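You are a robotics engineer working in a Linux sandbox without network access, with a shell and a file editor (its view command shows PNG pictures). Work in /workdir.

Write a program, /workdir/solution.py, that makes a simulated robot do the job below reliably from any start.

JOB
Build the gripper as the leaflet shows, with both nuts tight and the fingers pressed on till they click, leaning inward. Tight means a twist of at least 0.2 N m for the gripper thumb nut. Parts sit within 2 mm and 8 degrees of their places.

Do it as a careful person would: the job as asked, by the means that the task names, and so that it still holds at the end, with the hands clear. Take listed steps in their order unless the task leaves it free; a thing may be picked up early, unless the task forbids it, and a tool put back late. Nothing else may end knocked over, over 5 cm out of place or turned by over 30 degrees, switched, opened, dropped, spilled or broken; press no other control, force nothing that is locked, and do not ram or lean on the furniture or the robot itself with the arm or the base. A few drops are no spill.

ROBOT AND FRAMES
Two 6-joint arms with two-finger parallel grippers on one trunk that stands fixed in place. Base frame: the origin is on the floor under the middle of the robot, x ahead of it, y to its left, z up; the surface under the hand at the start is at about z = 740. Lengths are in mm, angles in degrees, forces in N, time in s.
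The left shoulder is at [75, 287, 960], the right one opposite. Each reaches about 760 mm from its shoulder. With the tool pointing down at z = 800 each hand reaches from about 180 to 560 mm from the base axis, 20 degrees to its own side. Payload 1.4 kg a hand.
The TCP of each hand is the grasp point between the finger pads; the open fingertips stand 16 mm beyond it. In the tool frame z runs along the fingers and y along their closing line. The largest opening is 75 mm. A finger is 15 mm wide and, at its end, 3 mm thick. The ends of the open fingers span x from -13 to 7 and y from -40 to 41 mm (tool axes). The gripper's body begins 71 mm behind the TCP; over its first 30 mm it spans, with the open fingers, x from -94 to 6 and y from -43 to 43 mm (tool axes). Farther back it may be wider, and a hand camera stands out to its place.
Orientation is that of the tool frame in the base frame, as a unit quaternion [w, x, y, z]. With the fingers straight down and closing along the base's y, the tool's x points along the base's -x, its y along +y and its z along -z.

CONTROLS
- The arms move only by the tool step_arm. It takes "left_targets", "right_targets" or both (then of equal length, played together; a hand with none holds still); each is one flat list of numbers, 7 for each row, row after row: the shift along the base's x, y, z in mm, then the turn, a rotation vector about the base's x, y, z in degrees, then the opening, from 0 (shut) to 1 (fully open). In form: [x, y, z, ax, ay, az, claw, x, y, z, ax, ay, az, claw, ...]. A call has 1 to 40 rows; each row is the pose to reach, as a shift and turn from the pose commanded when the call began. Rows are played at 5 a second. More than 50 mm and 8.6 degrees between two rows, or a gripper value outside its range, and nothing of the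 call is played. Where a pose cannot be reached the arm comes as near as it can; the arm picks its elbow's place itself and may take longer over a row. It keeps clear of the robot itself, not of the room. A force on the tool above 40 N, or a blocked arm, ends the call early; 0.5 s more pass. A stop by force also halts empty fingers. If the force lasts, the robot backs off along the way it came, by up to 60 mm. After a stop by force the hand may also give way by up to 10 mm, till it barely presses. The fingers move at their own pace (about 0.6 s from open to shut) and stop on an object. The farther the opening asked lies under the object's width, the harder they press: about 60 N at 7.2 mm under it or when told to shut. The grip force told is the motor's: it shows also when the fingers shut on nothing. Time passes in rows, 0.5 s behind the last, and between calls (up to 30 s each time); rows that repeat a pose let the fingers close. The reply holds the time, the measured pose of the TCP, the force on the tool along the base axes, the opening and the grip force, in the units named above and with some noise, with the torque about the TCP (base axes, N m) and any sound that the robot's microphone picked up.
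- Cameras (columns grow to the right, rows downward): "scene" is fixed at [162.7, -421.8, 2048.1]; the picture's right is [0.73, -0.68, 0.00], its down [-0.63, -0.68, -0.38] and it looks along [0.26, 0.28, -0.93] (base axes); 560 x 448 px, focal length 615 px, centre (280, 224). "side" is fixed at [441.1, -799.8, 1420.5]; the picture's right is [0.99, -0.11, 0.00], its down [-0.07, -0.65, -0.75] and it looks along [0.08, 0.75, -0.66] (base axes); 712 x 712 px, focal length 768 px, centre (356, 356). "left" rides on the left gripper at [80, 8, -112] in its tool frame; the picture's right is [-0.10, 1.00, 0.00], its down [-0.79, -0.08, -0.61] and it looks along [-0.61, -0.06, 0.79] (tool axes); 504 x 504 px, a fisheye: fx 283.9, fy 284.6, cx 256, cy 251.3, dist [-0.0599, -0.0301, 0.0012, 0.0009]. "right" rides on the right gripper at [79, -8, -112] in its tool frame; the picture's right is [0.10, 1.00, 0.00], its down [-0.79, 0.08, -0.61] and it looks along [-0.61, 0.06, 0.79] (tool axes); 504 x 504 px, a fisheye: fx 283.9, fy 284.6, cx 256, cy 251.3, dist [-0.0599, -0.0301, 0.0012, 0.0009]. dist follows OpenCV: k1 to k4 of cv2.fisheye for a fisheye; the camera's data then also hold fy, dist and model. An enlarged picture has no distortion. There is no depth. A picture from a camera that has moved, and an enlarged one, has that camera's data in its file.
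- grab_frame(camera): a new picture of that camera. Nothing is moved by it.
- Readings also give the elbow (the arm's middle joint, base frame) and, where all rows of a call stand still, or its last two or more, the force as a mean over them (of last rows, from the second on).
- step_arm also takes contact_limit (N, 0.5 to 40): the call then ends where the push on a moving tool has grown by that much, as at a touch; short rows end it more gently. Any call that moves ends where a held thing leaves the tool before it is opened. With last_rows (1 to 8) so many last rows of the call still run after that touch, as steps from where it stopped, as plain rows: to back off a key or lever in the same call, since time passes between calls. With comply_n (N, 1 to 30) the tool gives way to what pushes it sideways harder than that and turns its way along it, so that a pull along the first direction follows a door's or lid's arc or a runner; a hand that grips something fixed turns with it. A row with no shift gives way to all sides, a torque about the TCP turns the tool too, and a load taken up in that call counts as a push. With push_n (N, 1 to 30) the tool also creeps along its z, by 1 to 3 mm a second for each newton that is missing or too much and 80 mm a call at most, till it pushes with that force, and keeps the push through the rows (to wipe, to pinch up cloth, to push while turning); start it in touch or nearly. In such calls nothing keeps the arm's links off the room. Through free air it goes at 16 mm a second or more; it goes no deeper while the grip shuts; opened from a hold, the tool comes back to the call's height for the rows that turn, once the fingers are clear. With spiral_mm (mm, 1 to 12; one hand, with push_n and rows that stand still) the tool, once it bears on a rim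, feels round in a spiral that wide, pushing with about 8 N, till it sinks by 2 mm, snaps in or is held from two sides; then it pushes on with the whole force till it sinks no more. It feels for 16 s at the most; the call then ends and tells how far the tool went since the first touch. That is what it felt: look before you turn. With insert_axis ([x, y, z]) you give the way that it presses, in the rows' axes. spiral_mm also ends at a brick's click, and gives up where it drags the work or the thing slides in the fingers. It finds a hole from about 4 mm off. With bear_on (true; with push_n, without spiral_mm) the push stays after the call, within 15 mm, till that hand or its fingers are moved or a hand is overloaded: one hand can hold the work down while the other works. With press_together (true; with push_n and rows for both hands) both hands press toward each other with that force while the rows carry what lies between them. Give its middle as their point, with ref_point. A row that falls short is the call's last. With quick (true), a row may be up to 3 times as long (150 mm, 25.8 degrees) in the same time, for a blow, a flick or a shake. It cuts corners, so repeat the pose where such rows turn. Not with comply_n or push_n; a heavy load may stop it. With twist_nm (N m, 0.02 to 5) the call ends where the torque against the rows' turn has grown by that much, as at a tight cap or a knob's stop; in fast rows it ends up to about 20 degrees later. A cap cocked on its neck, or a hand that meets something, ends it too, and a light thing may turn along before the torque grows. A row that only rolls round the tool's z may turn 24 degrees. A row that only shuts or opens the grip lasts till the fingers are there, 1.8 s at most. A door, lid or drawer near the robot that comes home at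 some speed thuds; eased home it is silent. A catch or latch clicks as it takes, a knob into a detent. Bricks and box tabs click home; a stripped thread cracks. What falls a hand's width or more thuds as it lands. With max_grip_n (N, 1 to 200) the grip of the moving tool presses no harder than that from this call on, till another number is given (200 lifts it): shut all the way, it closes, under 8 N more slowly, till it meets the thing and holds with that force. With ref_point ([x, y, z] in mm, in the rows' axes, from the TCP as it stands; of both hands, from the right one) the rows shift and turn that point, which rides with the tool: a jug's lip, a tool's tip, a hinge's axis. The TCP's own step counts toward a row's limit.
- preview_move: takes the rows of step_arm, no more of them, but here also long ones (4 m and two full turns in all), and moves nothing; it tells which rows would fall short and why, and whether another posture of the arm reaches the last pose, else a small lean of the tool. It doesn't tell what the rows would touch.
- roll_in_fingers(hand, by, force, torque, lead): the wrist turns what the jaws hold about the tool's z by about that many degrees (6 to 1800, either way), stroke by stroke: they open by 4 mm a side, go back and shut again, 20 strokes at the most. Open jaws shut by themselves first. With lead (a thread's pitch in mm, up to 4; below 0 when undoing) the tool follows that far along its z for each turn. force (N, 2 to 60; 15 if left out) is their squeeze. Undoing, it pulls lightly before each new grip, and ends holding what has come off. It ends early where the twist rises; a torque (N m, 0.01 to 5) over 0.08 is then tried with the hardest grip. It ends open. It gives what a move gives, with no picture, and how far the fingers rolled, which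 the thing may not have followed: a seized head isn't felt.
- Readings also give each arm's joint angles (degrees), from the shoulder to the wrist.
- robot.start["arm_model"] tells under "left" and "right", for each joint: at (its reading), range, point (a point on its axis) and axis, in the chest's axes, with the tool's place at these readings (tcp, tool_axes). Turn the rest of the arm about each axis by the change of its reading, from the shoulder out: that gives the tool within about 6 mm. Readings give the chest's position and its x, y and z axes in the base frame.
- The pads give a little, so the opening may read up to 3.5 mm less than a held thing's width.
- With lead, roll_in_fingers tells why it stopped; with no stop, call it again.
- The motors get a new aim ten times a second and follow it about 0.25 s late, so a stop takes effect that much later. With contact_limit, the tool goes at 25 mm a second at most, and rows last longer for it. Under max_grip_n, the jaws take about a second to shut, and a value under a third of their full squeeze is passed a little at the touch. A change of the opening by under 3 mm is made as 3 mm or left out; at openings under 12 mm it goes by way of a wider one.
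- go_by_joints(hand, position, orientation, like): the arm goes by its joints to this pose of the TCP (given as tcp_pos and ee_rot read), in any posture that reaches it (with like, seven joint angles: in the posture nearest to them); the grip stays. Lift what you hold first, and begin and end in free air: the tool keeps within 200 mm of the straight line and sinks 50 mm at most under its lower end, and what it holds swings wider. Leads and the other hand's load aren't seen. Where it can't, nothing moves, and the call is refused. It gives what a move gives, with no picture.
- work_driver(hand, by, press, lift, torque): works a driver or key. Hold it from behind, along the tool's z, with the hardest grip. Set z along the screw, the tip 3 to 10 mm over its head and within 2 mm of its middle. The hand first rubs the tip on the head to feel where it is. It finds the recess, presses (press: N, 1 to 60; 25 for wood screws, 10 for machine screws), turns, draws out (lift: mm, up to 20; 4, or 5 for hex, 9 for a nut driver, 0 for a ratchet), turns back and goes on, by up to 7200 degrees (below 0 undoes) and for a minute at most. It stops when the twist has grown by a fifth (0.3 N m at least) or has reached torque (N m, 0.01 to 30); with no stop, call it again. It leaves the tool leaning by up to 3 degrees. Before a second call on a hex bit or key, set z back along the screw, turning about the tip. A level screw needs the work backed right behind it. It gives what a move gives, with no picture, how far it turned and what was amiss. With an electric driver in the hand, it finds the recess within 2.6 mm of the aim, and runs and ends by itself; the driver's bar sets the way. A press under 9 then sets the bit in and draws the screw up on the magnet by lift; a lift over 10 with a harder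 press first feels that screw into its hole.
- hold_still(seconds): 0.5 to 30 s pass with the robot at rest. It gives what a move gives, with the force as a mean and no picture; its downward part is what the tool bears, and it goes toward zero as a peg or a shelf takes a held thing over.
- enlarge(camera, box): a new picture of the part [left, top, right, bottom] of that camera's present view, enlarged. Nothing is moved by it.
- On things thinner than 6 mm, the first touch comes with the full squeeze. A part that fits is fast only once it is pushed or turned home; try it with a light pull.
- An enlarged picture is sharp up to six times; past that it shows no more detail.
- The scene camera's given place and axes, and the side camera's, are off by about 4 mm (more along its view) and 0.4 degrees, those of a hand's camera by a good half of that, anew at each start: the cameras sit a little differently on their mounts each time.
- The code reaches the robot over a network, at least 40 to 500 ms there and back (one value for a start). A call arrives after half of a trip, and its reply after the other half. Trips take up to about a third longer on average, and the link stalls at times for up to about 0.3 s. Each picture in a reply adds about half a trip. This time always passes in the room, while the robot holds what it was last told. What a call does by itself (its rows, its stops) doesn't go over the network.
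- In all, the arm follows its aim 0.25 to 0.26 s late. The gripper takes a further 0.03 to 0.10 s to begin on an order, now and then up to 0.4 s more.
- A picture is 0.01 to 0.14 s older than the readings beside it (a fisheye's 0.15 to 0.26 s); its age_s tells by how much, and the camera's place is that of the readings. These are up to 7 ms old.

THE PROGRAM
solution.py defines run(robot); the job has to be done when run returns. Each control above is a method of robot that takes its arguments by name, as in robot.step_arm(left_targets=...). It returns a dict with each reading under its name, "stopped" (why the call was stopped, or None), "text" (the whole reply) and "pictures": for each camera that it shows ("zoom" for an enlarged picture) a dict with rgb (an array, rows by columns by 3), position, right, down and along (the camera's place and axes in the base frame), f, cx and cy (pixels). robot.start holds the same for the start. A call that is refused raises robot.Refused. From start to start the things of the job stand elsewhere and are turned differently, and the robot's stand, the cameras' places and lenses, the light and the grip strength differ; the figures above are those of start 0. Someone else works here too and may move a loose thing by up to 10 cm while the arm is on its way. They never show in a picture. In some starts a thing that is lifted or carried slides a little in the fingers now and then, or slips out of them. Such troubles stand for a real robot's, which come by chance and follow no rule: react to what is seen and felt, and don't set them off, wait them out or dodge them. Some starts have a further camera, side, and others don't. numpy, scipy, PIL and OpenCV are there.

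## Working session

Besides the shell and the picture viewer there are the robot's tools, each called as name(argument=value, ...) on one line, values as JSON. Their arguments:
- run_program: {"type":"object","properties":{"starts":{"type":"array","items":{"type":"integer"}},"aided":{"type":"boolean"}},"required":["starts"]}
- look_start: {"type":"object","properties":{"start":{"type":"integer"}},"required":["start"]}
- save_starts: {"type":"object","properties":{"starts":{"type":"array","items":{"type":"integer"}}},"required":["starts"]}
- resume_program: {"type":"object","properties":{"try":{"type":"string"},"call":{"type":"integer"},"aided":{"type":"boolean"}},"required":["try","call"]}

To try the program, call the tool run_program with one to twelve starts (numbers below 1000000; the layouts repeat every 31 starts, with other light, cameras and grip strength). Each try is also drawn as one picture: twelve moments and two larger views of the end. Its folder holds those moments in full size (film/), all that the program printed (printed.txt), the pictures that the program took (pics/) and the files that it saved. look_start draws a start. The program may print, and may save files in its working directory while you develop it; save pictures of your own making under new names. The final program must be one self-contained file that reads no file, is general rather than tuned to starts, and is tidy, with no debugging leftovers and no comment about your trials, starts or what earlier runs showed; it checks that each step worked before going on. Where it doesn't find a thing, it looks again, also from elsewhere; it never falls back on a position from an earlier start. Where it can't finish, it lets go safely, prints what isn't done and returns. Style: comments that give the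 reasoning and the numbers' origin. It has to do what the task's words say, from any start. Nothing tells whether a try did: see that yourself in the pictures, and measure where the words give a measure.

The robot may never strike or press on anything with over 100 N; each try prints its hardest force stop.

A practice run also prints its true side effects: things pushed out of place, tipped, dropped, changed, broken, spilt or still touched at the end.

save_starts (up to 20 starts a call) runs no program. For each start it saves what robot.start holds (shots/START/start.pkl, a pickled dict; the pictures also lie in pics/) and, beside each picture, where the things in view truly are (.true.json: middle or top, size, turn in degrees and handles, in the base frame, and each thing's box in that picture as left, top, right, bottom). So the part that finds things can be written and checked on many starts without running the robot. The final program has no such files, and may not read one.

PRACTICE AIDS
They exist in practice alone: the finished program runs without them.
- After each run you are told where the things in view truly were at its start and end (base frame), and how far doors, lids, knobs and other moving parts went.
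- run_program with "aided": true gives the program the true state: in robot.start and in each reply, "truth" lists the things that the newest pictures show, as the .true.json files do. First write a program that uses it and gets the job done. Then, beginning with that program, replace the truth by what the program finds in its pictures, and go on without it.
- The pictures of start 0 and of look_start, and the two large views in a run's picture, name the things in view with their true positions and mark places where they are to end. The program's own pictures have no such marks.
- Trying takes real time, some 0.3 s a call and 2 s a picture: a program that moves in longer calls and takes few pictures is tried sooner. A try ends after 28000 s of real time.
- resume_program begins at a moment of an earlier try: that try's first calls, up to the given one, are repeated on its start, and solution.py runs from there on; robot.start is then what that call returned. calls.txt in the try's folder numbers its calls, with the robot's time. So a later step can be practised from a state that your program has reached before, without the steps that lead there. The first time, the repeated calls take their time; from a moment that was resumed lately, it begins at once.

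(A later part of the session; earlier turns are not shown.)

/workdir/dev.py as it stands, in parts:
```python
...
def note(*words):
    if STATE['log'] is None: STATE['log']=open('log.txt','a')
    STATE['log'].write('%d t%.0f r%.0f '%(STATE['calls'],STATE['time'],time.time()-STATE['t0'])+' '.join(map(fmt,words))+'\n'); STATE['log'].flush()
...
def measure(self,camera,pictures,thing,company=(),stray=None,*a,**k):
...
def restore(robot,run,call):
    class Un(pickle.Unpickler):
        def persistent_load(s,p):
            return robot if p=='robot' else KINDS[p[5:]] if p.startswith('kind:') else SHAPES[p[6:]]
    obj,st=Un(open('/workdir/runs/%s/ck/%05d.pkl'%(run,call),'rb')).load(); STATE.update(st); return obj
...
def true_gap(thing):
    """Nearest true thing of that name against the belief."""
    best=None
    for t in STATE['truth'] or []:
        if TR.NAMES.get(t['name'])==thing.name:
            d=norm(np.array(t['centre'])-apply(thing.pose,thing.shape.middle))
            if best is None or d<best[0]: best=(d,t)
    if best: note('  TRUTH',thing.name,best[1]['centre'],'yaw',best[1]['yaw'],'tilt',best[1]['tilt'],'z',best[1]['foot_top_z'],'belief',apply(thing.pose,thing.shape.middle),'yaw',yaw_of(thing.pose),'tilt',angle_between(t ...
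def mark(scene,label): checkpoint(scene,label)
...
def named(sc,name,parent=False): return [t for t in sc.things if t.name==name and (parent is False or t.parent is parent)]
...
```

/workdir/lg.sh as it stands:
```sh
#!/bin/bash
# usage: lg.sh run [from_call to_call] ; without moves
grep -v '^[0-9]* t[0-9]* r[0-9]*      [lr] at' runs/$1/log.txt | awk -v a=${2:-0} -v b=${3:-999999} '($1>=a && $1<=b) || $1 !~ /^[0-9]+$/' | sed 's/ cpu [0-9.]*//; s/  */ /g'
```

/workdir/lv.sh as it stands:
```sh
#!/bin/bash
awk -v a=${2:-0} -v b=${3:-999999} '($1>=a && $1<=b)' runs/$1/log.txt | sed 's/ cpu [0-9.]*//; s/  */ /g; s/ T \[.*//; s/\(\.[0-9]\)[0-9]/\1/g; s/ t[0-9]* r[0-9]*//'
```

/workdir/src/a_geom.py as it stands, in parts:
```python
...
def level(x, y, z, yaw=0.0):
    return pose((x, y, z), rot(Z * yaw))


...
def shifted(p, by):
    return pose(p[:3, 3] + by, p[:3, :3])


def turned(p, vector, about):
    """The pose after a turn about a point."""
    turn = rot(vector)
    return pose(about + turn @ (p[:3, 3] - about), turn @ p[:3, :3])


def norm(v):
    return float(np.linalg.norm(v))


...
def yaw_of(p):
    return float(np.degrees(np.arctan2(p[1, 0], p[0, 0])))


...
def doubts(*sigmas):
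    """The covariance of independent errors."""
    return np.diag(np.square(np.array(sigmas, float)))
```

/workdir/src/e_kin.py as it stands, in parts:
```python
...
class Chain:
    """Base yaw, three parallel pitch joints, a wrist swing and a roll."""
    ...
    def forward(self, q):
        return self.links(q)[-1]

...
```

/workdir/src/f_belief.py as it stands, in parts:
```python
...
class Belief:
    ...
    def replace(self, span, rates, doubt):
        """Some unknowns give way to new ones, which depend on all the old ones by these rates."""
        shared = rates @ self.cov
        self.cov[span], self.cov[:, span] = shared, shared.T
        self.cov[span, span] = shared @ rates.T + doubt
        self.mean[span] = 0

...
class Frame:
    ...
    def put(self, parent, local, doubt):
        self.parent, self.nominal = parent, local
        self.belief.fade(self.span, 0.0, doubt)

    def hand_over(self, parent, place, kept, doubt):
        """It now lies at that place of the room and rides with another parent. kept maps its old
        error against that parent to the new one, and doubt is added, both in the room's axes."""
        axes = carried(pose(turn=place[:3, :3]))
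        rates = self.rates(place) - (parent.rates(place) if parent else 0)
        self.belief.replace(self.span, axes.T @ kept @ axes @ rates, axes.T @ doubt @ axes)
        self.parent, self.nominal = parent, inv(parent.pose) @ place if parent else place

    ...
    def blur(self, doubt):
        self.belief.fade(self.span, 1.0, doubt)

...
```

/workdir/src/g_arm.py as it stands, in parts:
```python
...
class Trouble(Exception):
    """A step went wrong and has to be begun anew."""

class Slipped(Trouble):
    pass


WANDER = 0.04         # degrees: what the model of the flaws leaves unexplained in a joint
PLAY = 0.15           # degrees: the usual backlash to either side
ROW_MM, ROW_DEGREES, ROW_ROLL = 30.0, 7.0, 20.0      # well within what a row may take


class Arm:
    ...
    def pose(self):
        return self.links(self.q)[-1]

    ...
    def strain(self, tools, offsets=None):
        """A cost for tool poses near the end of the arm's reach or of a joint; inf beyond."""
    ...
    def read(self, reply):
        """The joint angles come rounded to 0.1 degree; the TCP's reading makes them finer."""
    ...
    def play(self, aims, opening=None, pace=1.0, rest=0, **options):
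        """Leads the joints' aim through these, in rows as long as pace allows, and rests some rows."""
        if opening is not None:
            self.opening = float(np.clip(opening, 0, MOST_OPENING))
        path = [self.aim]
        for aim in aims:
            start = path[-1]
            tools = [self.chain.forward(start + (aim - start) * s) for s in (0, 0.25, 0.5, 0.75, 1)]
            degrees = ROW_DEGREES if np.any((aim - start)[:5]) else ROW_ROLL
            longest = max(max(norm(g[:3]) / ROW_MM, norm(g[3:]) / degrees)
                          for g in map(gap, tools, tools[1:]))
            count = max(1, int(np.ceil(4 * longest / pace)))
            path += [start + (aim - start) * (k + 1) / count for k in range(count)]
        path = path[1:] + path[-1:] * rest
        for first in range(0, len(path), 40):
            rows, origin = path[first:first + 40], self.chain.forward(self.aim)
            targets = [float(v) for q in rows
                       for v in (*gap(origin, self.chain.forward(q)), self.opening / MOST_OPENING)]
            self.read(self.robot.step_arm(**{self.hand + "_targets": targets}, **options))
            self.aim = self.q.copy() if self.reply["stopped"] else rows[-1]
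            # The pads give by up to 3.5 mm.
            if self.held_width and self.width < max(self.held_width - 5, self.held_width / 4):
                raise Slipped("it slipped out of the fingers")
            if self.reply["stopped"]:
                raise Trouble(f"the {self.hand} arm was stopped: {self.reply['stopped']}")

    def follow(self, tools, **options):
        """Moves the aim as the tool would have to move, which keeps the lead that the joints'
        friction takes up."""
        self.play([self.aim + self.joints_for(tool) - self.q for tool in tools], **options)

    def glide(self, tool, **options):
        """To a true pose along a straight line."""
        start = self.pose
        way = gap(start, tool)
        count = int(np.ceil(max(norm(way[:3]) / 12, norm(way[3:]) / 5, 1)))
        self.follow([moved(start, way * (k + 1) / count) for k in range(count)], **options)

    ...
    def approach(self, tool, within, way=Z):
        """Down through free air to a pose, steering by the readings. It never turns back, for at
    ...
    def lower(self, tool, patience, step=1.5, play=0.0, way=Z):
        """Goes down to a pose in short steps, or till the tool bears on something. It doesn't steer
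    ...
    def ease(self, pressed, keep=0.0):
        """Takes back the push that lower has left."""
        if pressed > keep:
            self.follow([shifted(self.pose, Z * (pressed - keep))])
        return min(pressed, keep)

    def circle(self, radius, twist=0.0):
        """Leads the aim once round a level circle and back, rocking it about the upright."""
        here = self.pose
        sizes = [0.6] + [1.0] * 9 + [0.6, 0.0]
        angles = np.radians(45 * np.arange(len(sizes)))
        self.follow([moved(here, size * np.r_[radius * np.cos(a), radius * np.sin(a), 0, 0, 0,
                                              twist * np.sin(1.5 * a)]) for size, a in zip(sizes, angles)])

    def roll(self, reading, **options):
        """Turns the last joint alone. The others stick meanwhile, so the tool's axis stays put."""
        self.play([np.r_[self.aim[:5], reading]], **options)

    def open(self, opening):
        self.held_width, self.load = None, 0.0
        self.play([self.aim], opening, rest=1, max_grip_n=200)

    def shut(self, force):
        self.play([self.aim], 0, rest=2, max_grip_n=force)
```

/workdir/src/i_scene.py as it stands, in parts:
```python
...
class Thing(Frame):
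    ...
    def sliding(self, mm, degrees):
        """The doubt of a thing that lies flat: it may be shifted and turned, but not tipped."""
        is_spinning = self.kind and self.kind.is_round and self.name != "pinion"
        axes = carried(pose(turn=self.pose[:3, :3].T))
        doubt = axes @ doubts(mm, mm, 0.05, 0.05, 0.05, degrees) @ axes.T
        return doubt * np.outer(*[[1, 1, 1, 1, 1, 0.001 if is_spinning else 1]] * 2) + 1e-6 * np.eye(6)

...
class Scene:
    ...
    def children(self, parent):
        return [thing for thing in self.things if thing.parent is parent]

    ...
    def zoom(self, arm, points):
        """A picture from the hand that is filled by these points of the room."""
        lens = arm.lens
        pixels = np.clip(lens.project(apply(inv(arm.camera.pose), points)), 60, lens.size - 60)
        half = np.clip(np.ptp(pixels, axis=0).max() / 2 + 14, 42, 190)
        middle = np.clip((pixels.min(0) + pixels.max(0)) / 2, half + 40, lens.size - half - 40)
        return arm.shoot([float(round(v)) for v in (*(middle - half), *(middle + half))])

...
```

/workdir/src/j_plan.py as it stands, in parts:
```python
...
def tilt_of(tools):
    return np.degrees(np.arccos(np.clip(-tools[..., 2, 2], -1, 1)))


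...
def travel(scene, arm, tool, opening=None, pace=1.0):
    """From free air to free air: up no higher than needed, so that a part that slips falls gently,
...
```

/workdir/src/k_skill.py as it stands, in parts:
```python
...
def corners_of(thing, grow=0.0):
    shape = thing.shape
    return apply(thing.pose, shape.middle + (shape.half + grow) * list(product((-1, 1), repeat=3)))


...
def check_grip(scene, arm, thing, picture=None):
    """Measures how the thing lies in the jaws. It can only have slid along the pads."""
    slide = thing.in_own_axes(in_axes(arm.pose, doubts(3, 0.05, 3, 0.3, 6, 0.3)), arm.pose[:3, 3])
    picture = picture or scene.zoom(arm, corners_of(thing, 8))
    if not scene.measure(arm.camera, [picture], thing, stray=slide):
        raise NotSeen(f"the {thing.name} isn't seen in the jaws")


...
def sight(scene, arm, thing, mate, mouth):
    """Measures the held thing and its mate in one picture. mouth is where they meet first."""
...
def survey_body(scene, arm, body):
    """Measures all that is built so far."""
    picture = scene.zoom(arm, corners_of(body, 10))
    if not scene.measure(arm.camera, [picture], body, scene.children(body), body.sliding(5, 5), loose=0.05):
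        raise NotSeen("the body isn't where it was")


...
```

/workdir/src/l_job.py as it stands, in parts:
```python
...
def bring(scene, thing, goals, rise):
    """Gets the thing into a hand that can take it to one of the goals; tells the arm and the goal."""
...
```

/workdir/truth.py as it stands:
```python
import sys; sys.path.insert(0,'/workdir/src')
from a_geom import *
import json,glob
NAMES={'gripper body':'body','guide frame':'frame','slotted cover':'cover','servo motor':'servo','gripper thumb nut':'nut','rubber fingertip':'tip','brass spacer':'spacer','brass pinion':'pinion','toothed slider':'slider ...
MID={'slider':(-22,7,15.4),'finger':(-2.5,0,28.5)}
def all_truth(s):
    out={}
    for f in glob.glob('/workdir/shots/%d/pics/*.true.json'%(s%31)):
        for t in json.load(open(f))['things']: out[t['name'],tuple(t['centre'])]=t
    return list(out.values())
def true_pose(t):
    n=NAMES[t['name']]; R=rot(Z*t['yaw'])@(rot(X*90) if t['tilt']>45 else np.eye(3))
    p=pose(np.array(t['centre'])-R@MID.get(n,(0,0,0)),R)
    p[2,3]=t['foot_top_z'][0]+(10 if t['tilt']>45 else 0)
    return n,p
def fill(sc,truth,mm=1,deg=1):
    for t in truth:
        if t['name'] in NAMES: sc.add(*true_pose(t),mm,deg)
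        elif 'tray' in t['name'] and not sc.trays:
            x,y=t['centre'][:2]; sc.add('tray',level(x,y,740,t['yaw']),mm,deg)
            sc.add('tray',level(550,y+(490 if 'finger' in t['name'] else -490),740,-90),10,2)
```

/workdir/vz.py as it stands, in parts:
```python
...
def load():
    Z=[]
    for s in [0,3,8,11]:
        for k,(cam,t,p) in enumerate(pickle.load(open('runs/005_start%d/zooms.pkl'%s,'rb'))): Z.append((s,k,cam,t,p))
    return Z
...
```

```bash
cd /workdir; ./lv.sh 018_start0 780 783 | cut -c1-420 | head -5;  ./lv.sh 018_start0 808 842 | cut -c1-200
```

```text
780 PLAN nut right cost 0.0 width 25.3 goal 8 tilt 0.0 0.0
781 l at [265.5 424.9 977.1] moved [-78.1 430.7 130.8 -0.2 0.0 28.8] aim+ [-82.8 454.5 114.6] lead [-4.4 4.3 3.5] w 74.2 F [4.5 -0.3 1.6]
782 r at [517.8 -396.0 802.0] moved [252.2 29.8 -178.0 -0.3 -0.8 63.2] aim+ [253.1 36.5 -182.2] lead [-0.0 2.9 -5.3] w 41.2 F [-1.6 0.7 0.6]
783 m114 nut +0 q 0.6 n 97 d [-0.4 -1.7 -0.1 -0.0 -0.0 0.0] sd [0.2 0.1 0.4]
808 r at [415.2 -5.3 857.4] moved [0.4 0.8 -2.0 0.5 -0.3 -0.0] aim+ [0.2 -0.1 -4.0] lead [-0.8 2.8 3.4] w 24.9 F [3.6 3.9 0.6]
809 r at [414.5 -6.2 854.3] moved [-0.7 -0.9 -3.1 -0.1 0.0 -0.0] aim+ [-0.0 -0.6 -3.0] lead [-0.1 3.0 3.5] w 24.9 F [2.7 3.0 0.5]
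810 r at [414.8 -5.9 854.3] moved [0.3 0.2 -0.0 0.0 -0.0 0.0] aim+ [0.4 -0.1 -1.4] lead [-0.0 2.7 2.1] w 24.9 F [1.2 2.6 -0.5]
811 r at [415.1 -5.4 853.1] moved [0.3 0.5 -1.2 0.2 -0.1 -0.0] aim+ [0.2 -0.2 -1.4] lead [0.2 1.5 1.8] w 24.9 F [2.7 2.3 -0.1]
812 r at [414.9 -5.7 851.8] moved [-0.1 -0.2 -1.3 -0.0 0.0 0.1] aim+ [0.0 -0.6 -0.2] lead [-0.5 2.4 3.1] w 24.9 F [-3.0 -1.6 -0.4]
813 r at [414.9 -5.7 852.0] moved [0.0 -0.0 0.1 -0.0 -0.0 0.1] aim+ [0.1 -0.4 -0.0] lead [-0.0 1.6 2.8] w 24.9 F [1.2 1.2 0.4]
814 r at [414.8 -5.8 851.2] moved [-0.0 -0.0 -0.8 0.0 -0.0 0.0] aim+ [0.1 -0.4 -0.0] lead [0.3 1.0 3.6] w 24.9 F [2.2 2.1 -1.3]
815 r at [414.6 -5.9 851.2] moved [-0.2 -0.1 0.0 -0.0 0.0 0.0] aim+ [0.2 -0.4 -0.0] lead [0.2 1.3 3.5] w 24.9 F [3.0 3.0 0.3]
816 r at [414.6 -6.0 851.1] moved [0.0 -0.0 -0.0 -0.0 -0.0 -0.1] aim+ [0.3 -0.3 -0.0] lead [0.6 1.0 3.6] w 24.9 F [3.3 2.5 0.7]
817 m121 nut +0 held q 0.6 n 69 d [0.0 -0.0 0.0 -0.0 0.0 0.0] sd [0.1 0.0 0.2]
817 m122 body +8 q 0.6 n 110 d [0.1 -0.2 -0.2 0.0 0.0 -0.0] sd [0.1 0.1 0.1]
817 seen [-0.0 0.3 16.9]
817 TRUTH nut [417.0, -6.0, 839.0] yaw 120.0 tilt 1 z [832.0, 847.0] belief [415.2 -6.1 838.3] yaw 150.5 tilt 0.5
817 TRUTH body [351.0, -6.0, 784.0] yaw 0.0 tilt 0 z [740.0, 828.0] belief [349.3 -6.6 784.0] yaw 0.1 tilt 0.0
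818 r at [414.4 -6.2 850.5] moved [-0.6 -0.3 -0.9 0.1 -0.0 0.0] aim+ [0.0 -0.3 -0.8] lead [0.9 1.1 3.5] w 24.9 F [-0.8 -1.3 -0.7]
819 r at [414.4 -6.3 850.6] moved [0.0 -0.0 0.0 -0.0 -0.0 0.0] aim+ [0.4 -0.1 0.0] lead [1.0 1.3 3.5] w 24.9 F [2.2 2.4 0.6]
820 r at [414.3 -6.2 850.7] moved [-0.1 0.0 0.0 0.0 0.0 0.0] aim+ [0.4 -0.1 0.0] lead [1.4 1.4 3.4] w 24.9 F [1.7 3.1 -0.1]
821 r at [414.5 -5.8 850.0] moved [0.2 0.4 -0.7 0.3 0.0 -0.1] aim+ [0.5 -0.1 0.0] lead [1.6 1.0 4.1] w 24.9 F [2.5 3.8 0.3]
822 r at [414.6 -5.8 850.0] moved [0.0 -0.0 -0.0 0.0 -0.0 -0.0] aim+ [0.3 -0.3 -0.0] lead [1.9 0.6 4.1] w 24.9 F [1.6 2.9 0.0]
823 r at [415.7 -5.8 850.0] moved [1.0 0.0 -0.0 0.0 -0.1 -0.0] aim+ [0.3 -0.3 -1.5] lead [1.2 0.3 2.6] w 24.9 F [-0.7 -0.5 -0.5]
824 r at [416.1 -5.8 850.0] moved [0.3 -0.0 0.0 0.0 -0.0 -0.0] aim+ [-0.3 -0.3 -1.5] lead [0.5 -0.0 1.0] w 24.9 F [1.8 2.1 0.4]
825 r at [415.5 -6.6 847.8] moved [-0.6 -0.7 -2.2 -0.0 0.0 0.0] aim+ [-0.5 -0.3 -1.5] lead [0.5 0.3 1.8] w 24.9 F [2.7 2.1 -0.3]
826 r at [415.5 -6.5 846.7] moved [-0.0 0.1 -1.0 0.0 -0.0 -0.0] aim+ [-0.2 0.1 -1.5] lead [0.4 0.3 1.4] w 24.9 F [1.7 2.5 0.6]
827 r at [415.8 -6.4 846.5] moved [0.3 0.0 -0.2 0.1 -0.1 -0.1] aim+ [-0.1 0.0 -1.5] lead [-0.2 0.3 0.1] w 24.9 F [6.5 5.5 1.3]
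828 r at [415.8 -6.4 846.3] moved [-0.0 0.0 -0.1 0.0 0.0 -0.0] aim+ [-0.4 0.0 -1.5] lead [-0.0 -0.2 -1.2] w 24.9 F [3.1 4.1 2.2]
829 r at [414.9 -5.6 845.4] moved [-0.8 0.7 -0.9 0.3 0.1 -0.0] aim+ [-0.3 -0.0 -1.5] lead [-0.1 -0.5 -1.8] w 24.9 F [-3.3 -2.2 0.5]
830 r at [415.2 -5.9 845.1] moved [0.2 -0.3 -0.3 -0.0 -0.1 -0.0] aim+ [0.1 -0.4 -1.5] lead [-0.0 -0.9 -3.0] w 24.9 F [1.8 2.2 0.3]
831 r at [415.1 -5.9 844.3] moved [-0.1 0.0 -0.7 0.0 -0.0 0.0] aim+ [-0.0 -0.2 -1.5] lead [-0.0 -1.1 -3.7] w 24.9 F [1.2 2.4 1.6]
832 r at [414.8 -6.2 842.9] moved [-0.2 -0.2 -1.4 0.0 -0.0 -0.0] aim+ [0.0 -0.2 -1.5] lead [0.2 -1.2 -3.8] w 24.9 F [1.1 1.8 0.7]
833 r at [414.7 -5.9 841.9] moved [-0.1 0.2 -0.9 0.0 0.0 0.0] aim+ [0.1 -0.1 -1.5] lead [0.4 -1.3 -4.1] w 24.9 F [-0.8 -0.6 0.5]
834 r at [414.6 -6.0 841.5] moved [-0.1 -0.0 -0.4 -0.0 0.0 0.0] aim+ [0.2 -0.2 -1.5] lead [0.8 -1.5 -4.9] w 25.1 F [-2.4 0.4 1.5]
835 r at [414.8 -5.9 841.3] moved [0.2 0.1 -0.2 0.0 -0.0 -0.0] aim+ [0.3 -0.2 -1.5] lead [1.0 -1.9 -6.3] w 25.0 F [-1.0 1.2 2.8]
836 r at [414.5 -6.3 841.0] moved [-0.3 -0.4 -0.2 -0.1 0.1 0.1] aim+ [0.1 -0.3 -1.5] lead [1.0 -2.1 -7.5] w 25.0 F [-2.0 -1.9 3.5]
837 r at [414.5 -6.3 841.0] moved [0.0 -0.0 -0.0 0.0 -0.0 -0.1] aim+ [0.3 -0.0 -1.5] lead [1.4 -2.4 -9.0] w 25.0 F [-4.5 -2.8 2.0]
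838 r at [414.5 -6.3 840.8] moved [-0.0 -0.0 -0.1 -0.0 0.0 0.0] aim+ [0.3 -0.1 -1.5] lead [1.8 -2.4 -10.3] w 25.0 F [-4.7 -1.2 2.9]
839 r at [414.5 -6.3 840.8] moved [0.0 0.0 0.0 0.0 0.0 0.0] aim+ [0.3 -0.0 -1.5] lead [2.1 -2.5 -11.9] w 25.0 F [-4.1 -1.6 3.6]
839 lowered 6.2 [-0.5 0.3 6.2]
840 m123 nut +0 held q 0.6 n 69 d [0.1 -0.0 0.0 -0.7 -0.5 -0.0] sd [0.2 0.1 0.3]
840 m124 body +8 q 0.6 n 119 d [0.4 -0.6 -0.9 -0.0 0.0 -0.1] sd [0.1 0.1 0.1]
840 seen [0.4 0.7 7.1]
840 TRUTH nut [417.0, -6.0, 829.0] yaw 120.0 tilt 0 z [822.0, 836.0] belief [415.6 -5.7 828.5] yaw 150.5 tilt 0.8
840 TRUTH body [351.0, -6.0, 784.0] yaw 0.0 tilt 0 z [740.0, 828.0] belief [349.3 -6.6 784.0] yaw 0.1 tilt 0.0
840 r at [415.3 -5.6 841.6] moved [0.0 0.0 0.0 0.0 0.0 0.0] aim+ [0.0 0.0 0.0] lead [0.4 -2.7 -11.9] w 25.0 F [-4.1 -1.6 3.6]
840 EXC Traceback (most recent call last):
840 END
```

```bash
cd /workdir; grep limits runs/018_start0/log.txt; python - <<'P'
import pickle,sys
sys.path.insert(0,'src')
from e_kin import *
np.set_printoptions(precision=4,suppress=True)
st=pickle.load(open('shots/0/start.pkl','rb'))
c=Chain(st,'right')
q=c.at.copy(); q2=q.copy(); q2[5]+=20
print(gap(np.eye(4),inv(c.forward(q))@c.forward(q2)))
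print(st['arm_model']['right'])
P
```

```text
800 t874 r18 limits [-148.00 173.00 -88.00 118.00 2.00 175.00 -88.00 88.00 2.00 178.00 -118.00 118.00] axis [0.00 0.01 -1.00] tool z [0.00 0.01 -1.00]
[-2.6539 15.0633  0.0001  0.0007 -0.0001 20.    ]
{'at': [27.83, 10.35, 0.0, 86.71, 82.48, 89.44, 27.68], 'range': [[-148.0, 173.0], [-88.0, 118.0], [0.0, 0.0], [2.0, 175.0], [-88.0, 88.0], [2.0, 178.0], [-118.0, 118.0]], 'point': [[60.0, -300.0, -40.9], [77.7, -290.6, 0.0], [77.7, -290.6, 0.0], [119.6, -268.5, 259.7], [341.2, -151.5, 289.1], [376.6, -132.8, 215.5], [341.8, -150.8, 179.8]], 'axis': [[0.0, 0.0, 1.0], [-0.4669, 0.8843, 0.0], [0.0, 0.0, 0.0], [-0.4669, 0.8843, 0.0], [-0.4669, 0.8843, 0.0], [-0.8843, -0.4669, -0.0081], [0.0026, 0.0124, -0.9999]], 'slides': [False, False, False, False, False, False, False], 'tcp': [298.1, -149.3, 48.7], 'tool_axes': [[-1.0, -0.0027, -0.0027], [-0.0027, 0.9999, 0.0124], [0.0026, 0.0124, -0.9999]]}
```

```bash
cd /workdir; python - <<'P'
s=open('src/g_arm.py').read()
s=s.replace('''ROW_MM, ROW_DEGREES, ROW_ROLL = 30.0, 7.0, 20.0      # well within what a row may take
''','''ROW_MM, ROW_DEGREES = 30.0, 7.0      # well within what a row may take
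''')
s=s.replace('''            degrees = ROW_DEGREES if np.any((aim - start)[:5]) else ROW_ROLL
            longest = max(max(norm(g[:3]) / ROW_MM, norm(g[3:]) / degrees)
''','''            longest = max(max(norm(g[:3]) / ROW_MM, norm(g[3:]) / ROW_DEGREES)
''')
s=s.replace('''    def roll(self, reading, **options):
        """Turns the last joint alone. The others stick meanwhile, so the tool's axis stays put."""
        self.play([np.r_[self.aim[:5], reading]], **options)

''','')
s=s.replace('''class Slipped(Trouble):
    pass
''','''class Slipped(Trouble):
    pass


class Stopped(Trouble):
    pass
''')
s=s.replace('''raise Trouble(f"the {self.hand} arm was stopped''','''raise Stopped(f"the {self.hand} arm was stopped''')
open('src/g_arm.py','w').write(s)
P
cat > solution.py <<'P'
import sys; sys.path.insert(0,'/workdir')
from dev import *
@guarded
def run(robot):
    sc=restore(robot,'013_start0',780)
    body=named(sc,'body')[0]
    nut=named(sc,'nut')[0]; arm=sc.arms[1]
    seat=lambda: body.pose@level(66,0,74.6)
    alikes=list(nut.kind.alike)
    arm,goal=bring(sc,nut,[seat()@a for a in alikes],14)
    down=pose(turn=rot(Y*180))
    def grip(yaw,h): return seat()@level(0,0,0,yaw)@pose((PAD_X,0,h+JAW_END))@down
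    yaws=np.arange(0,-720,-5.0); ok=arm.strain(np.array([grip(y,8) for y in yaws]))<1
    runs=np.split(np.arange(len(ok)),np.flatnonzero(np.diff(ok))+1); best=max((r for r in runs if ok[r[0]]),key=len)
    first,last=yaws[best[0]],yaws[best[-1]]; note('range',first,last)
    a=min(alikes,key=lambda a: norm(gap(seat()@a@inv(nut.local),grip(first-8,8))[3:]))
    def tool(h): return shifted(seat()@a@inv(nut.local),Z*h)
    def see():
        sight(sc,arm,nut,body,seat()[:3,3]+Z*14); note('seen',gap(seat(),nut.pose)[:3]); true_gap(nut); true_gap(body)
    travel(sc,arm,tool(40)); survey_body(sc,arm,body); check_grip(sc,arm,nut)
    arm.approach(tool(25),1); see()
    arm.approach(tool(18),0.5); see()
    arm.approach(tool(16),0.35)
    for r in (1.5,2.5,3.5,4.5,5.5):
        pressed=arm.lower(tool(3),6); h=nut.pose[2,3]-seat()[2,3]; note('lowered',pressed,gap(seat(),nut.pose)[:3])
        if h<8.4: break
        arm.circle(r); arm.ease(pressed,2)
    else: return
    nut.blur(doubts(0.3,0.3,1,1,1,0.01)); see()
    def state(w): note(w,'T',np.array(arm.reply[arm.hand+'_wrist_torque']),'F',np.array(arm.reply[arm.hand+'_wrist_force']),'w',arm.width,'tool',gap(seat(),arm.pose)[:3],'tilt',tilt_of(arm.pose),'yaw',yaw_of(arm.pose))
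    def turn(by,sink,**k):
        s=arm.pose; c=seat()[:3,3]; n=int(np.ceil(abs(by)/6.5))
        try: arm.follow([shifted(turned(s,Z*by*(i+1)/n,c),-Z*sink*(i+1)/n) for i in range(n)],**k)
        except Stopped: state('STOPPED'); return True
    turn(last-first+16,0.7); state('turned'); see()
    nut.hand_over(body,nut.pose,np.zeros((6,6)),doubts(0.2,0.2,1,0.3,0.3,0.01))
    arm.ease(pressed); state('eased')
    arm.open(40); state('open'); mark(sc,'first stroke')
    for k in range(13):
        h=nut.pose[2,3]-seat()[2,3]
        s=arm.pose; arm.glide(shifted(s,Z*12)); state('up')
        n=30; arm.follow([grip(last+(first-last)*(i+1)/n,h+14) for i in range(n)]); state('back')
        nut.blur(doubts(0.05,0.05,1,0.1,0.1,0.01))
        pic=sc.zoom(arm,corners_of(nut,25))
        sc.measure(arm.camera,[pic],body,[t for t in sc.children(body) if t is not nut],body.sliding(2,2),loose=0.1); sc.measure(arm.camera,[pic],nut)
        note('NUT',gap(seat(),nut.pose)[:3]); true_gap(nut); true_gap(body)
        h=nut.pose[2,3]-seat()[2,3]
        arm.approach(grip(first,h+5),1.0); state('down')
        arm.shut(40); state('shut')
        stop=turn(last-first,3,twist_nm=0.3); state('turned')
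        arm.open(40); state('open')
        if stop:
            mark(sc,'stopped'); survey_body(sc,arm,body); true_gap(nut); true_gap(body); break
P
```

```text
(no output)
```

resume_program(try="013_start0", call=780, aided=true)

```text
start 0: the program ran to its end; ended at 1157 s after 187 calls; force stops 0; side effects: none; picture: runs/019_start0/film.png
truly, at the start (base frame, mm): gripper body middle [520.0, -96.0, 784.0], turned -83.0 degrees; servo motor middle [548.0, 89.0, 770.0], turned -91.0 degrees; guide frame middle [622.0, 153.0, 752.0], turned -91.0 degrees; brass pinion middle [530.0, 170.0, 749.0], turned 75.0 degrees; slotted cover middle [622.0, -345.0, 755.0], turned -90.0 degrees; brass spacer middle [551.0, 234.0, 750.0], turned -91.0 degrees; toothed slider middle [484.0, 177.0, 759.0], turned -91.0 degrees; rubber fingertip middle [474.0, -381.0, 757.0], turned -96.0 degrees; brass spacer middle [483.0, 236.0, 750.0], turned -91.0 degrees; toothed slider middle [482.0, 89.0, 759.0], turned -91.0 degrees; rubber fingertip middle [542.0, -350.0, 757.0], turned 145.0 degrees; gripper thumb nut middle [519.0, -390.0, 751.0], turned 5.0 degrees; gripper finger middle [545.0, -277.0, 772.0], turned -90.0 degrees; gripper thumb nut middle [531.0, -434.0, 751.0], turned 12.0 degrees; gripper finger middle [480.0, -266.0, 754.0], turned 22.0 degrees; gripper drive tray middle [555.0, 154.0, 746.0], turned -91.0 degrees
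truly, at the end (base frame, mm): gripper body middle [353.0, -9.0, 784.0], turned -5.0 degrees; guide frame middle [354.0, -9.0, 801.0], turned 175.0 degrees; slotted cover middle [354.0, -9.0, 812.0], turned -5.0 degrees; brass spacer middle [419.0, -14.0, 786.0], turned -140.0 degrees; toothed slider middle [358.0, -2.0, 814.0], turned -5.0 degrees; rubber fingertip middle [474.0, -381.0, 757.0], turned -96.0 degrees; toothed slider middle [350.0, -15.0, 814.0], turned 176.0 degrees; rubber fingertip middle [542.0, -350.0, 757.0], turned 145.0 degrees; gripper thumb nut middle [419.0, -14.0, 825.0], turned -111.0 degrees; gripper finger middle [545.0, -277.0, 772.0], turned -90.0 degrees; gripper thumb nut middle [531.0, -434.0, 751.0], turned 12.0 degrees; gripper finger middle [480.0, -266.0, 754.0], turned 22.0 degrees; gripper drive tray middle [555.0, 154.0, 746.0], turned -91.0 degrees; gripper finger tray middle [550.0, -345.0, 746.0], turned -90.0 degrees; gripper leaflet middle [812.0, -197.0, 873.0], turned -89.0 degrees
calls 967 real 324 cpu 7
```

```bash
cd /workdir; ./lg.sh 019_start0 799 | grep -v ' m1[0-9][0-9] ' | sed 's/belief.*//; s/ t[0-9]* r[0-9]*//; s/\(\.[0-9]\)[0-9]\( \|\]\)/\1\2/g' | grep -v -e ' up ' -e ' open ' -e ' shut '| cut -c1-170
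```

```text
800 range -210.0 -305.00
809 seen [-0.3 -0.9 24.1]
809 TRUTH nut [416.0, -7.0, 846.0] yaw 105.0 tilt 1 z [838.0, 853.0] 
809 TRUTH body [351.0, -6.0, 784.0] yaw 0.0 tilt 0 z [740.0, 828.0] 
814 seen [-0.2 0.1 18.5]
814 TRUTH nut [416.0, -6.0, 840.0] yaw 105.0 tilt 1 z [833.0, 847.0] 
814 TRUTH body [351.0, -6.0, 784.0] yaw 0.0 tilt 0 z [740.0, 828.0] 
837 lowered 7.4 [0.8 0.2 7.4]
838 seen [0.5 0.4 7.8]
838 TRUTH nut [417.0, -6.0, 829.0] yaw 106.0 tilt 0 z [822.0, 836.0] 
838 TRUTH body [351.0, -6.0, 784.0] yaw 0.0 tilt 0 z [740.0, 828.0] 
839 turned T [0.0 -0.0 0.0] F [-8.4 -7.7 2.0] w 25.0 tool [-0.0 1.7 25.0] tilt 0.6 yaw -122.50
840 seen [0.7 0.3 6.8]
840 TRUTH nut [417.0, -6.0, 829.0] yaw 28.0 tilt 0 z [822.0, 836.0] 
840 TRUTH body [351.0, -6.0, 784.0] yaw 0.0 tilt 0 z [740.0, 828.0] 
841 eased T [0.1 -0.1 0.0] F [-5.5 -5.4 0.3] w 25.0 tool [0.4 0.6 25.9] tilt 0.5 yaw -122.55
842 CHECKPOINT 842 first stroke
844 back T [-0.0 -0.0 -0.0] F [-0.1 -0.8 -0.7] w 40.0 tool [2.5 -4.0 26.6] tilt 1.7 yaw -30.93
845 NUT [0.7 0.3 7.8]
845 TRUTH nut [417.0, -6.0, 829.0] yaw 28.0 tilt 0 z [822.0, 836.0] 
845 TRUTH body [351.0, -6.0, 784.0] yaw 0.0 tilt 0 z [740.0, 828.0] 
850 down T [-0.0 0.0 -0.0] F [5.4 4.7 1.1] w 40.0 tool [1.9 -0.1 26.6] tilt 0.2 yaw -30.22
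852 turned T [0.0 0.2 0.0] F [-7.7 -7.7 -0.4] w 24.9 tool [-2.9 0.6 27.3] tilt 0.9 yaw -123.20
855 back T [-0.0 0.0 -0.0] F [5.1 3.6 -0.4] w 39.9 tool [4.8 0.2 38.5] tilt 0.4 yaw -31.02
856 NUT [0.7 0.3 8.0]
856 TRUTH nut [417.0, -6.0, 829.0] yaw -66.0 tilt 0 z [822.0, 836.0] 
856 TRUTH body [351.0, -6.0, 784.0] yaw 0.0 tilt 0 z [740.0, 828.0] 
860 down T [-0.0 0.0 -0.0] F [2.8 3.3 -1.2] w 39.9 tool [0.8 -0.0 29.6] tilt 0.2 yaw -30.16
862 turned T [0.0 0.1 0.1] F [-8.7 -8.9 0.1] w 24.8 tool [-1.8 0.5 30.0] tilt 1.0 yaw -123.33
865 back T [-0.0 0.0 0.0] F [1.0 -0.5 -0.3] w 39.8 tool [1.9 -1.4 33.9] tilt 1.0 yaw -30.94
866 NUT [0.7 0.3 7.6]
866 TRUTH nut [417.0, -7.0, 828.0] yaw -160.0 tilt 0 z [821.0, 835.0] 
866 TRUTH body [351.0, -6.0, 784.0] yaw 0.0 tilt 0 z [740.0, 828.0] 
869 down T [-0.0 0.0 -0.0] F [4.4 3.4 -0.1] w 39.8 tool [1.0 -1.2 27.8] tilt 0.6 yaw -30.30
871 turned T [0.1 -0.0 0.1] F [-9.7 -10.5 -0.9] w 24.8 tool [-1.8 -1.1 27.9] tilt 1.3 yaw -123.90
874 back T [-0.0 0.0 -0.0] F [5.7 4.2 -0.4] w 39.7 tool [1.9 -2.2 34.2] tilt 1.0 yaw -31.03
875 NUT [0.7 0.2 7.0]
875 TRUTH nut [417.0, -7.0, 828.0] yaw 106.0 tilt 0 z [821.0, 835.0] 
875 TRUTH body [351.0, -6.0, 784.0] yaw -1.0 tilt 0 z [740.0, 828.0] 
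882 down T [-0.0 0.0 -0.0] F [3.3 2.4 -0.5] w 39.7 tool [0.9 -0.2 26.1] tilt 0.1 yaw -30.11
884 turned T [-0.0 0.0 0.0] F [0.6 -0.8 0.1] w 24.5 tool [-0.9 -1.5 26.9] tilt 1.0 yaw -124.02
887 back T [-0.0 0.0 -0.0] F [6.4 6.7 -0.4] w 39.5 tool [3.7 -0.5 33.5] tilt 0.5 yaw -30.97
888 NUT [0.7 0.1 6.8]
888 TRUTH nut [417.0, -8.0, 828.0] yaw 12.0 tilt 0 z [821.0, 835.0] 
888 TRUTH body [351.0, -7.0, 784.0] yaw -1.0 tilt 0 z [740.0, 828.0] 
891 down T [-0.0 0.0 -0.0] F [3.8 3.9 0.1] w 39.5 tool [1.2 -0.0 28.6] tilt 0.4 yaw -30.13
893 turned T [-0.0 0.1 0.1] F [-4.1 -4.8 0.5] w 24.5 tool [-1.8 -1.3 28.0] tilt 0.8 yaw -123.82
896 back T [-0.0 0.0 -0.0] F [5.4 5.5 -0.1] w 40.5 tool [4.4 0.1 37.0] tilt 0.5 yaw -30.77
897 NUT [0.7 0.0 6.6]
897 TRUTH nut [418.0, -8.0, 828.0] yaw -81.0 tilt 0 z [821.0, 835.0] 
897 TRUTH body [352.0, -7.0, 784.0] yaw -1.0 tilt 0 z [740.0, 828.0] 
900 down T [-0.0 0.0 -0.0] F [5.4 4.4 0.2] w 40.5 tool [1.2 -0.1 28.1] tilt 0.3 yaw -29.97
902 turned T [-0.0 0.1 0.1] F [-5.9 -6.5 0.3] w 24.5 tool [-2.2 -1.5 28.5] tilt 0.7 yaw -123.76
905 back T [-0.1 -0.0 -0.0] F [7.9 8.4 -0.4] w 40.5 tool [3.2 -2.3 33.0] tilt 0.8 yaw -30.82
906 NUT [0.7 -0.1 6.1]
906 TRUTH nut [418.0, -9.0, 827.0] yaw -174.0 tilt 0 z [820.0, 834.0] 
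906 TRUTH body [352.0, -7.0, 784.0] yaw -2.0 tilt 0 z [740.0, 828.0] 
909 down T [-0.0 0.0 -0.0] F [4.3 3.9 -0.8] w 40.5 tool [0.7 0.0 26.7] tilt 0.5 yaw -30.09
911 turned T [-0.0 0.1 0.0] F [-5.7 -5.8 -0.3] w 24.8 tool [-1.3 -1.8 26.7] tilt 1.0 yaw -124.11
914 back T [-0.0 -0.0 -0.0] F [4.2 5.5 -1.5] w 39.7 tool [3.9 -0.0 35.7] tilt 0.5 yaw -30.46
915 NUT [0.7 -0.2 5.8]
915 TRUTH nut [418.0, -10.0, 827.0] yaw 93.0 tilt 0 z [820.0, 834.0] 
915 TRUTH body [352.0, -7.0, 784.0] yaw -2.0 tilt 0 z [740.0, 828.0] 
918 down T [-0.0 -0.0 -0.0] F [0.6 0.9 -0.5] w 39.7 tool [0.6 -0.0 27.1] tilt 0.4 yaw -29.91
920 turned T [0.2 -0.0 0.1] F [-11.8 -11.4 1.3] w 24.8 tool [-0.4 -2.2 27.6] tilt 0.4 yaw -124.09
923 back T [-0.0 0.0 -0.0] F [6.6 6.0 -0.5] w 39.8 tool [4.2 -0.2 35.8] tilt 0.2 yaw -30.76
924 NUT [0.7 -0.2 6.2]
924 TRUTH nut [418.0, -10.0, 827.0] yaw 0.0 tilt 0 z [820.0, 834.0] 
924 TRUTH body [352.0, -8.0, 784.0] yaw -2.0 tilt 0 z [740.0, 828.0] 
928 down T [0.0 0.0 0.0] F [1.0 1.1 -1.1] w 39.8 tool [0.0 -0.3 25.6] tilt 0.3 yaw -31.08
930 turned T [0.0 0.2 0.1] F [-6.4 -5.8 0.6] w 24.9 tool [-0.9 -1.1 26.3] tilt 1.0 yaw -125.44
933 back T [-0.0 0.0 -0.0] F [5.5 5.4 -0.5] w 39.9 tool [2.8 -1.3 32.9] tilt 0.9 yaw -32.47
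934 NUT [0.7 -0.2 5.8]
934 TRUTH nut [419.0, -12.0, 826.0] yaw -94.0 tilt 0 z [819.0, 833.0] 
934 TRUTH body [353.0, -8.0, 784.0] yaw -3.0 tilt 0 z [740.0, 828.0] 
936 down T [-0.0 0.0 -0.0] F [3.9 4.1 -0.2] w 39.9 tool [0.6 -0.8 26.2] tilt 0.4 yaw -32.38
938 turned T [0.3 -0.0 0.0] F [-11.7 -11.6 -0.7] w 24.9 tool [-2.1 -1.6 26.5] tilt 0.2 yaw -126.28
941 back T [-0.0 0.0 -0.0] F [6.0 5.7 -0.6] w 39.9 tool [3.5 2.0 37.9] tilt 0.3 yaw -32.91
942 NUT [0.7 -0.1 5.5]
942 TRUTH nut [419.0, -12.0, 826.0] yaw 172.0 tilt 0 z [819.0, 833.0] 
942 TRUTH body [353.0, -8.0, 784.0] yaw -4.0 tilt 0 z [740.0, 828.0] 
945 down T [-0.0 0.0 0.0] F [4.5 4.6 -0.6] w 39.9 tool [0.2 -0.2 27.0] tilt 0.4 yaw -32.72
947 turned T [0.3 0.0 0.1] F [-10.7 -11.1 0.0] w 24.9 tool [-1.6 -1.1 27.1] tilt 0.8 yaw -126.64
950 back T [-0.0 0.0 -0.0] F [5.9 4.9 0.5] w 39.9 tool [1.8 0.1 34.0] tilt 0.7 yaw -33.00
951 NUT [0.7 -0.1 5.1]
951 TRUTH nut [419.0, -13.0, 826.0] yaw 78.0 tilt 0 z [819.0, 833.0] 
951 TRUTH body [353.0, -8.0, 784.0] yaw -4.0 tilt 0 z [740.0, 828.0] 
955 down T [-0.0 0.0 -0.0] F [5.8 6.1 -0.6] w 39.9 tool [1.0 0.2 25.6] tilt 0.2 yaw -32.72
957 turned T [0.0 0.0 0.0] F [5.3 2.9 -0.3] w 24.8 tool [-0.8 -0.8 26.3] tilt 0.7 yaw -127.20
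960 back T [-0.0 -0.0 -0.0] F [3.1 3.5 -1.0] w 39.7 tool [3.0 -0.3 35.2] tilt 0.6 yaw -33.51
961 NUT [0.7 -0.2 4.9]
961 TRUTH nut [419.0, -14.0, 825.0] yaw -16.0 tilt 0 z [818.0, 832.0] 
961 TRUTH body [353.0, -9.0, 784.0] yaw -4.0 tilt 0 z [740.0, 828.0] 
964 down T [-0.0 0.0 -0.0] F [-0.7 0.1 0.0] w 39.7 tool [0.1 -0.8 25.7] tilt 0.6 yaw -33.22
966 turned T [-0.0 0.1 0.0] F [-6.3 -6.3 0.3] w 24.5 tool [-1.8 -1.5 24.8] tilt 0.9 yaw -127.06
967 END
```

```bash
cd /workdir; cat > t7.py <<'P'
import pickle,sys
sys.path.insert(0,'src')
from l_job import *
np.set_printoptions(precision=1,suppress=True,linewidth=200)
class R: pass
for s in (0,5,11):
    r=R(); r.start=pickle.load(open('shots/%d/start.pkl'%s,'rb'))
    sc=Scene(r); arm=sc.arms[1]; print('shoulder',arm.chain.shoulder)
    down=pose(turn=rot(Y*180))
    if s: continue
    for x in (220,250,280,310,345,380,411):
        row=[]
        for y in (-130,-100,-66,-30,0,30,66):
            yaws=np.arange(0,-720,-5.0)
            ok=arm.strain(np.array([level(x,y,814.6,w)@pose((PAD_X,0,30+JAW_END))@down for w in yaws]))<2
            runs=np.split(np.arange(len(ok)),np.flatnonzero(np.diff(ok))+1)
            row.append(max([len(r)*5 for r in runs if ok[r[0]]],default=0))
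        print(x,row)
P
python t7.py; grep -i -n "table\|mat" shots/0/pics/000_side.true.json | head -3
```

```text
shoulder [  60. -300.  960.]
220 [240, 240, 235, 235, 230, 235, 230]
250 [240, 235, 235, 235, 230, 235, 230]
280 [240, 240, 235, 235, 230, 230, 230]
310 [235, 235, 230, 230, 235, 230, 230]
345 [235, 235, 235, 230, 230, 230, 75]
380 [230, 230, 230, 235, 230, 85, 40]
411 [235, 235, 230, 230, 80, 45, 10]
shoulder [  60. -300.  960.]
shoulder [  60. -300.  960.]
```

View /workdir/start0/pics/000_side.png

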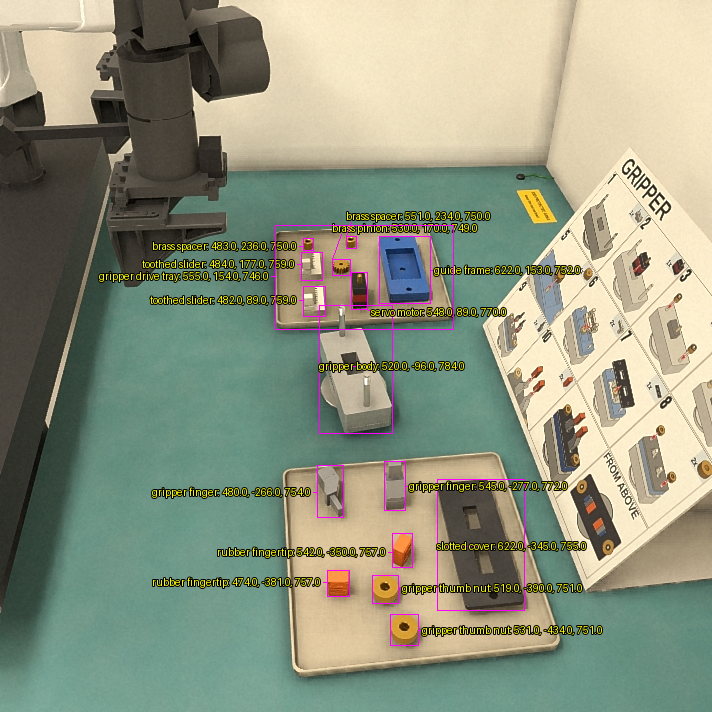

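```bash
cd /workdir; python - <<'P'
import truth as TR, collections, numpy as np
d=collections.defaultdict(list)
for s in range(31):
    for t in TR.all_truth(s): d[t['name']].append((t['tilt'],t['foot_top_z'][0],t['centre'][0],t['centre'][1],t['yaw']))
for k,v in d.items():
    v=np.array(v); print(k,len(v),'tilts',collections.Counter(v[:,0].astype(int).tolist()),'foot',set(v[:,1].tolist()),'x',v[:,2].min(),v[:,2].max(),'y',v[:,3].min(),v[:,3].max())
P
ls pics | head -80; ls runs/019_start0/ov | head -3;  ls runs/019_start0/pics | head -3
```

```text
gripper body 31 tilts Counter({0: 31}) foot {740.0} x 453.0 562.0 y -120.0 90.0
servo motor 31 tilts Counter({0: 31}) foot {744.0} x 528.0 558.0 y 80.0 280.0
guide frame 31 tilts Counter({0: 31}) foot {744.0} x 618.0 625.0 y 145.0 345.0
brass pinion 31 tilts Counter({0: 31}) foot {744.0} x 526.0 563.0 y 130.0 343.0
slotted cover 31 tilts Counter({0: 31}) foot {752.0} x 622.0 634.0 y -345.0 -145.0
brass spacer 62 tilts Counter({0: 62}) foot {744.0} x 477.0 551.0 y 225.0 425.0
toothed slider 62 tilts Counter({0: 62}) foot {744.0} x 450.0 509.0 y 75.0 366.0
rubber fingertip 62 tilts Counter({0: 62}) foot {744.0} x 436.0 647.0 y -381.0 -71.0
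gripper thumb nut 62 tilts Counter({0: 62}) foot {744.0} x 441.0 583.0 y -443.0 -41.0
gripper finger 62 tilts Counter({90: 45, 0: 17}) foot {744.0} x 453.0 571.0 y -362.0 -77.0
gripper drive tray 15 tilts Counter({0: 15}) foot {740.0} x 550.0 557.0 y 145.0 345.0
gripper finger tray 16 tilts Counter({0: 16}) foot {740.0} x 550.0 557.0 y -345.0 -195.0
leaflet.png
m.png
m1.png
m2.png
0114.jpg
0115.jpg
0116.jpg
1007_zoom.json
1007_zoom.png
1016_zoom.json
```

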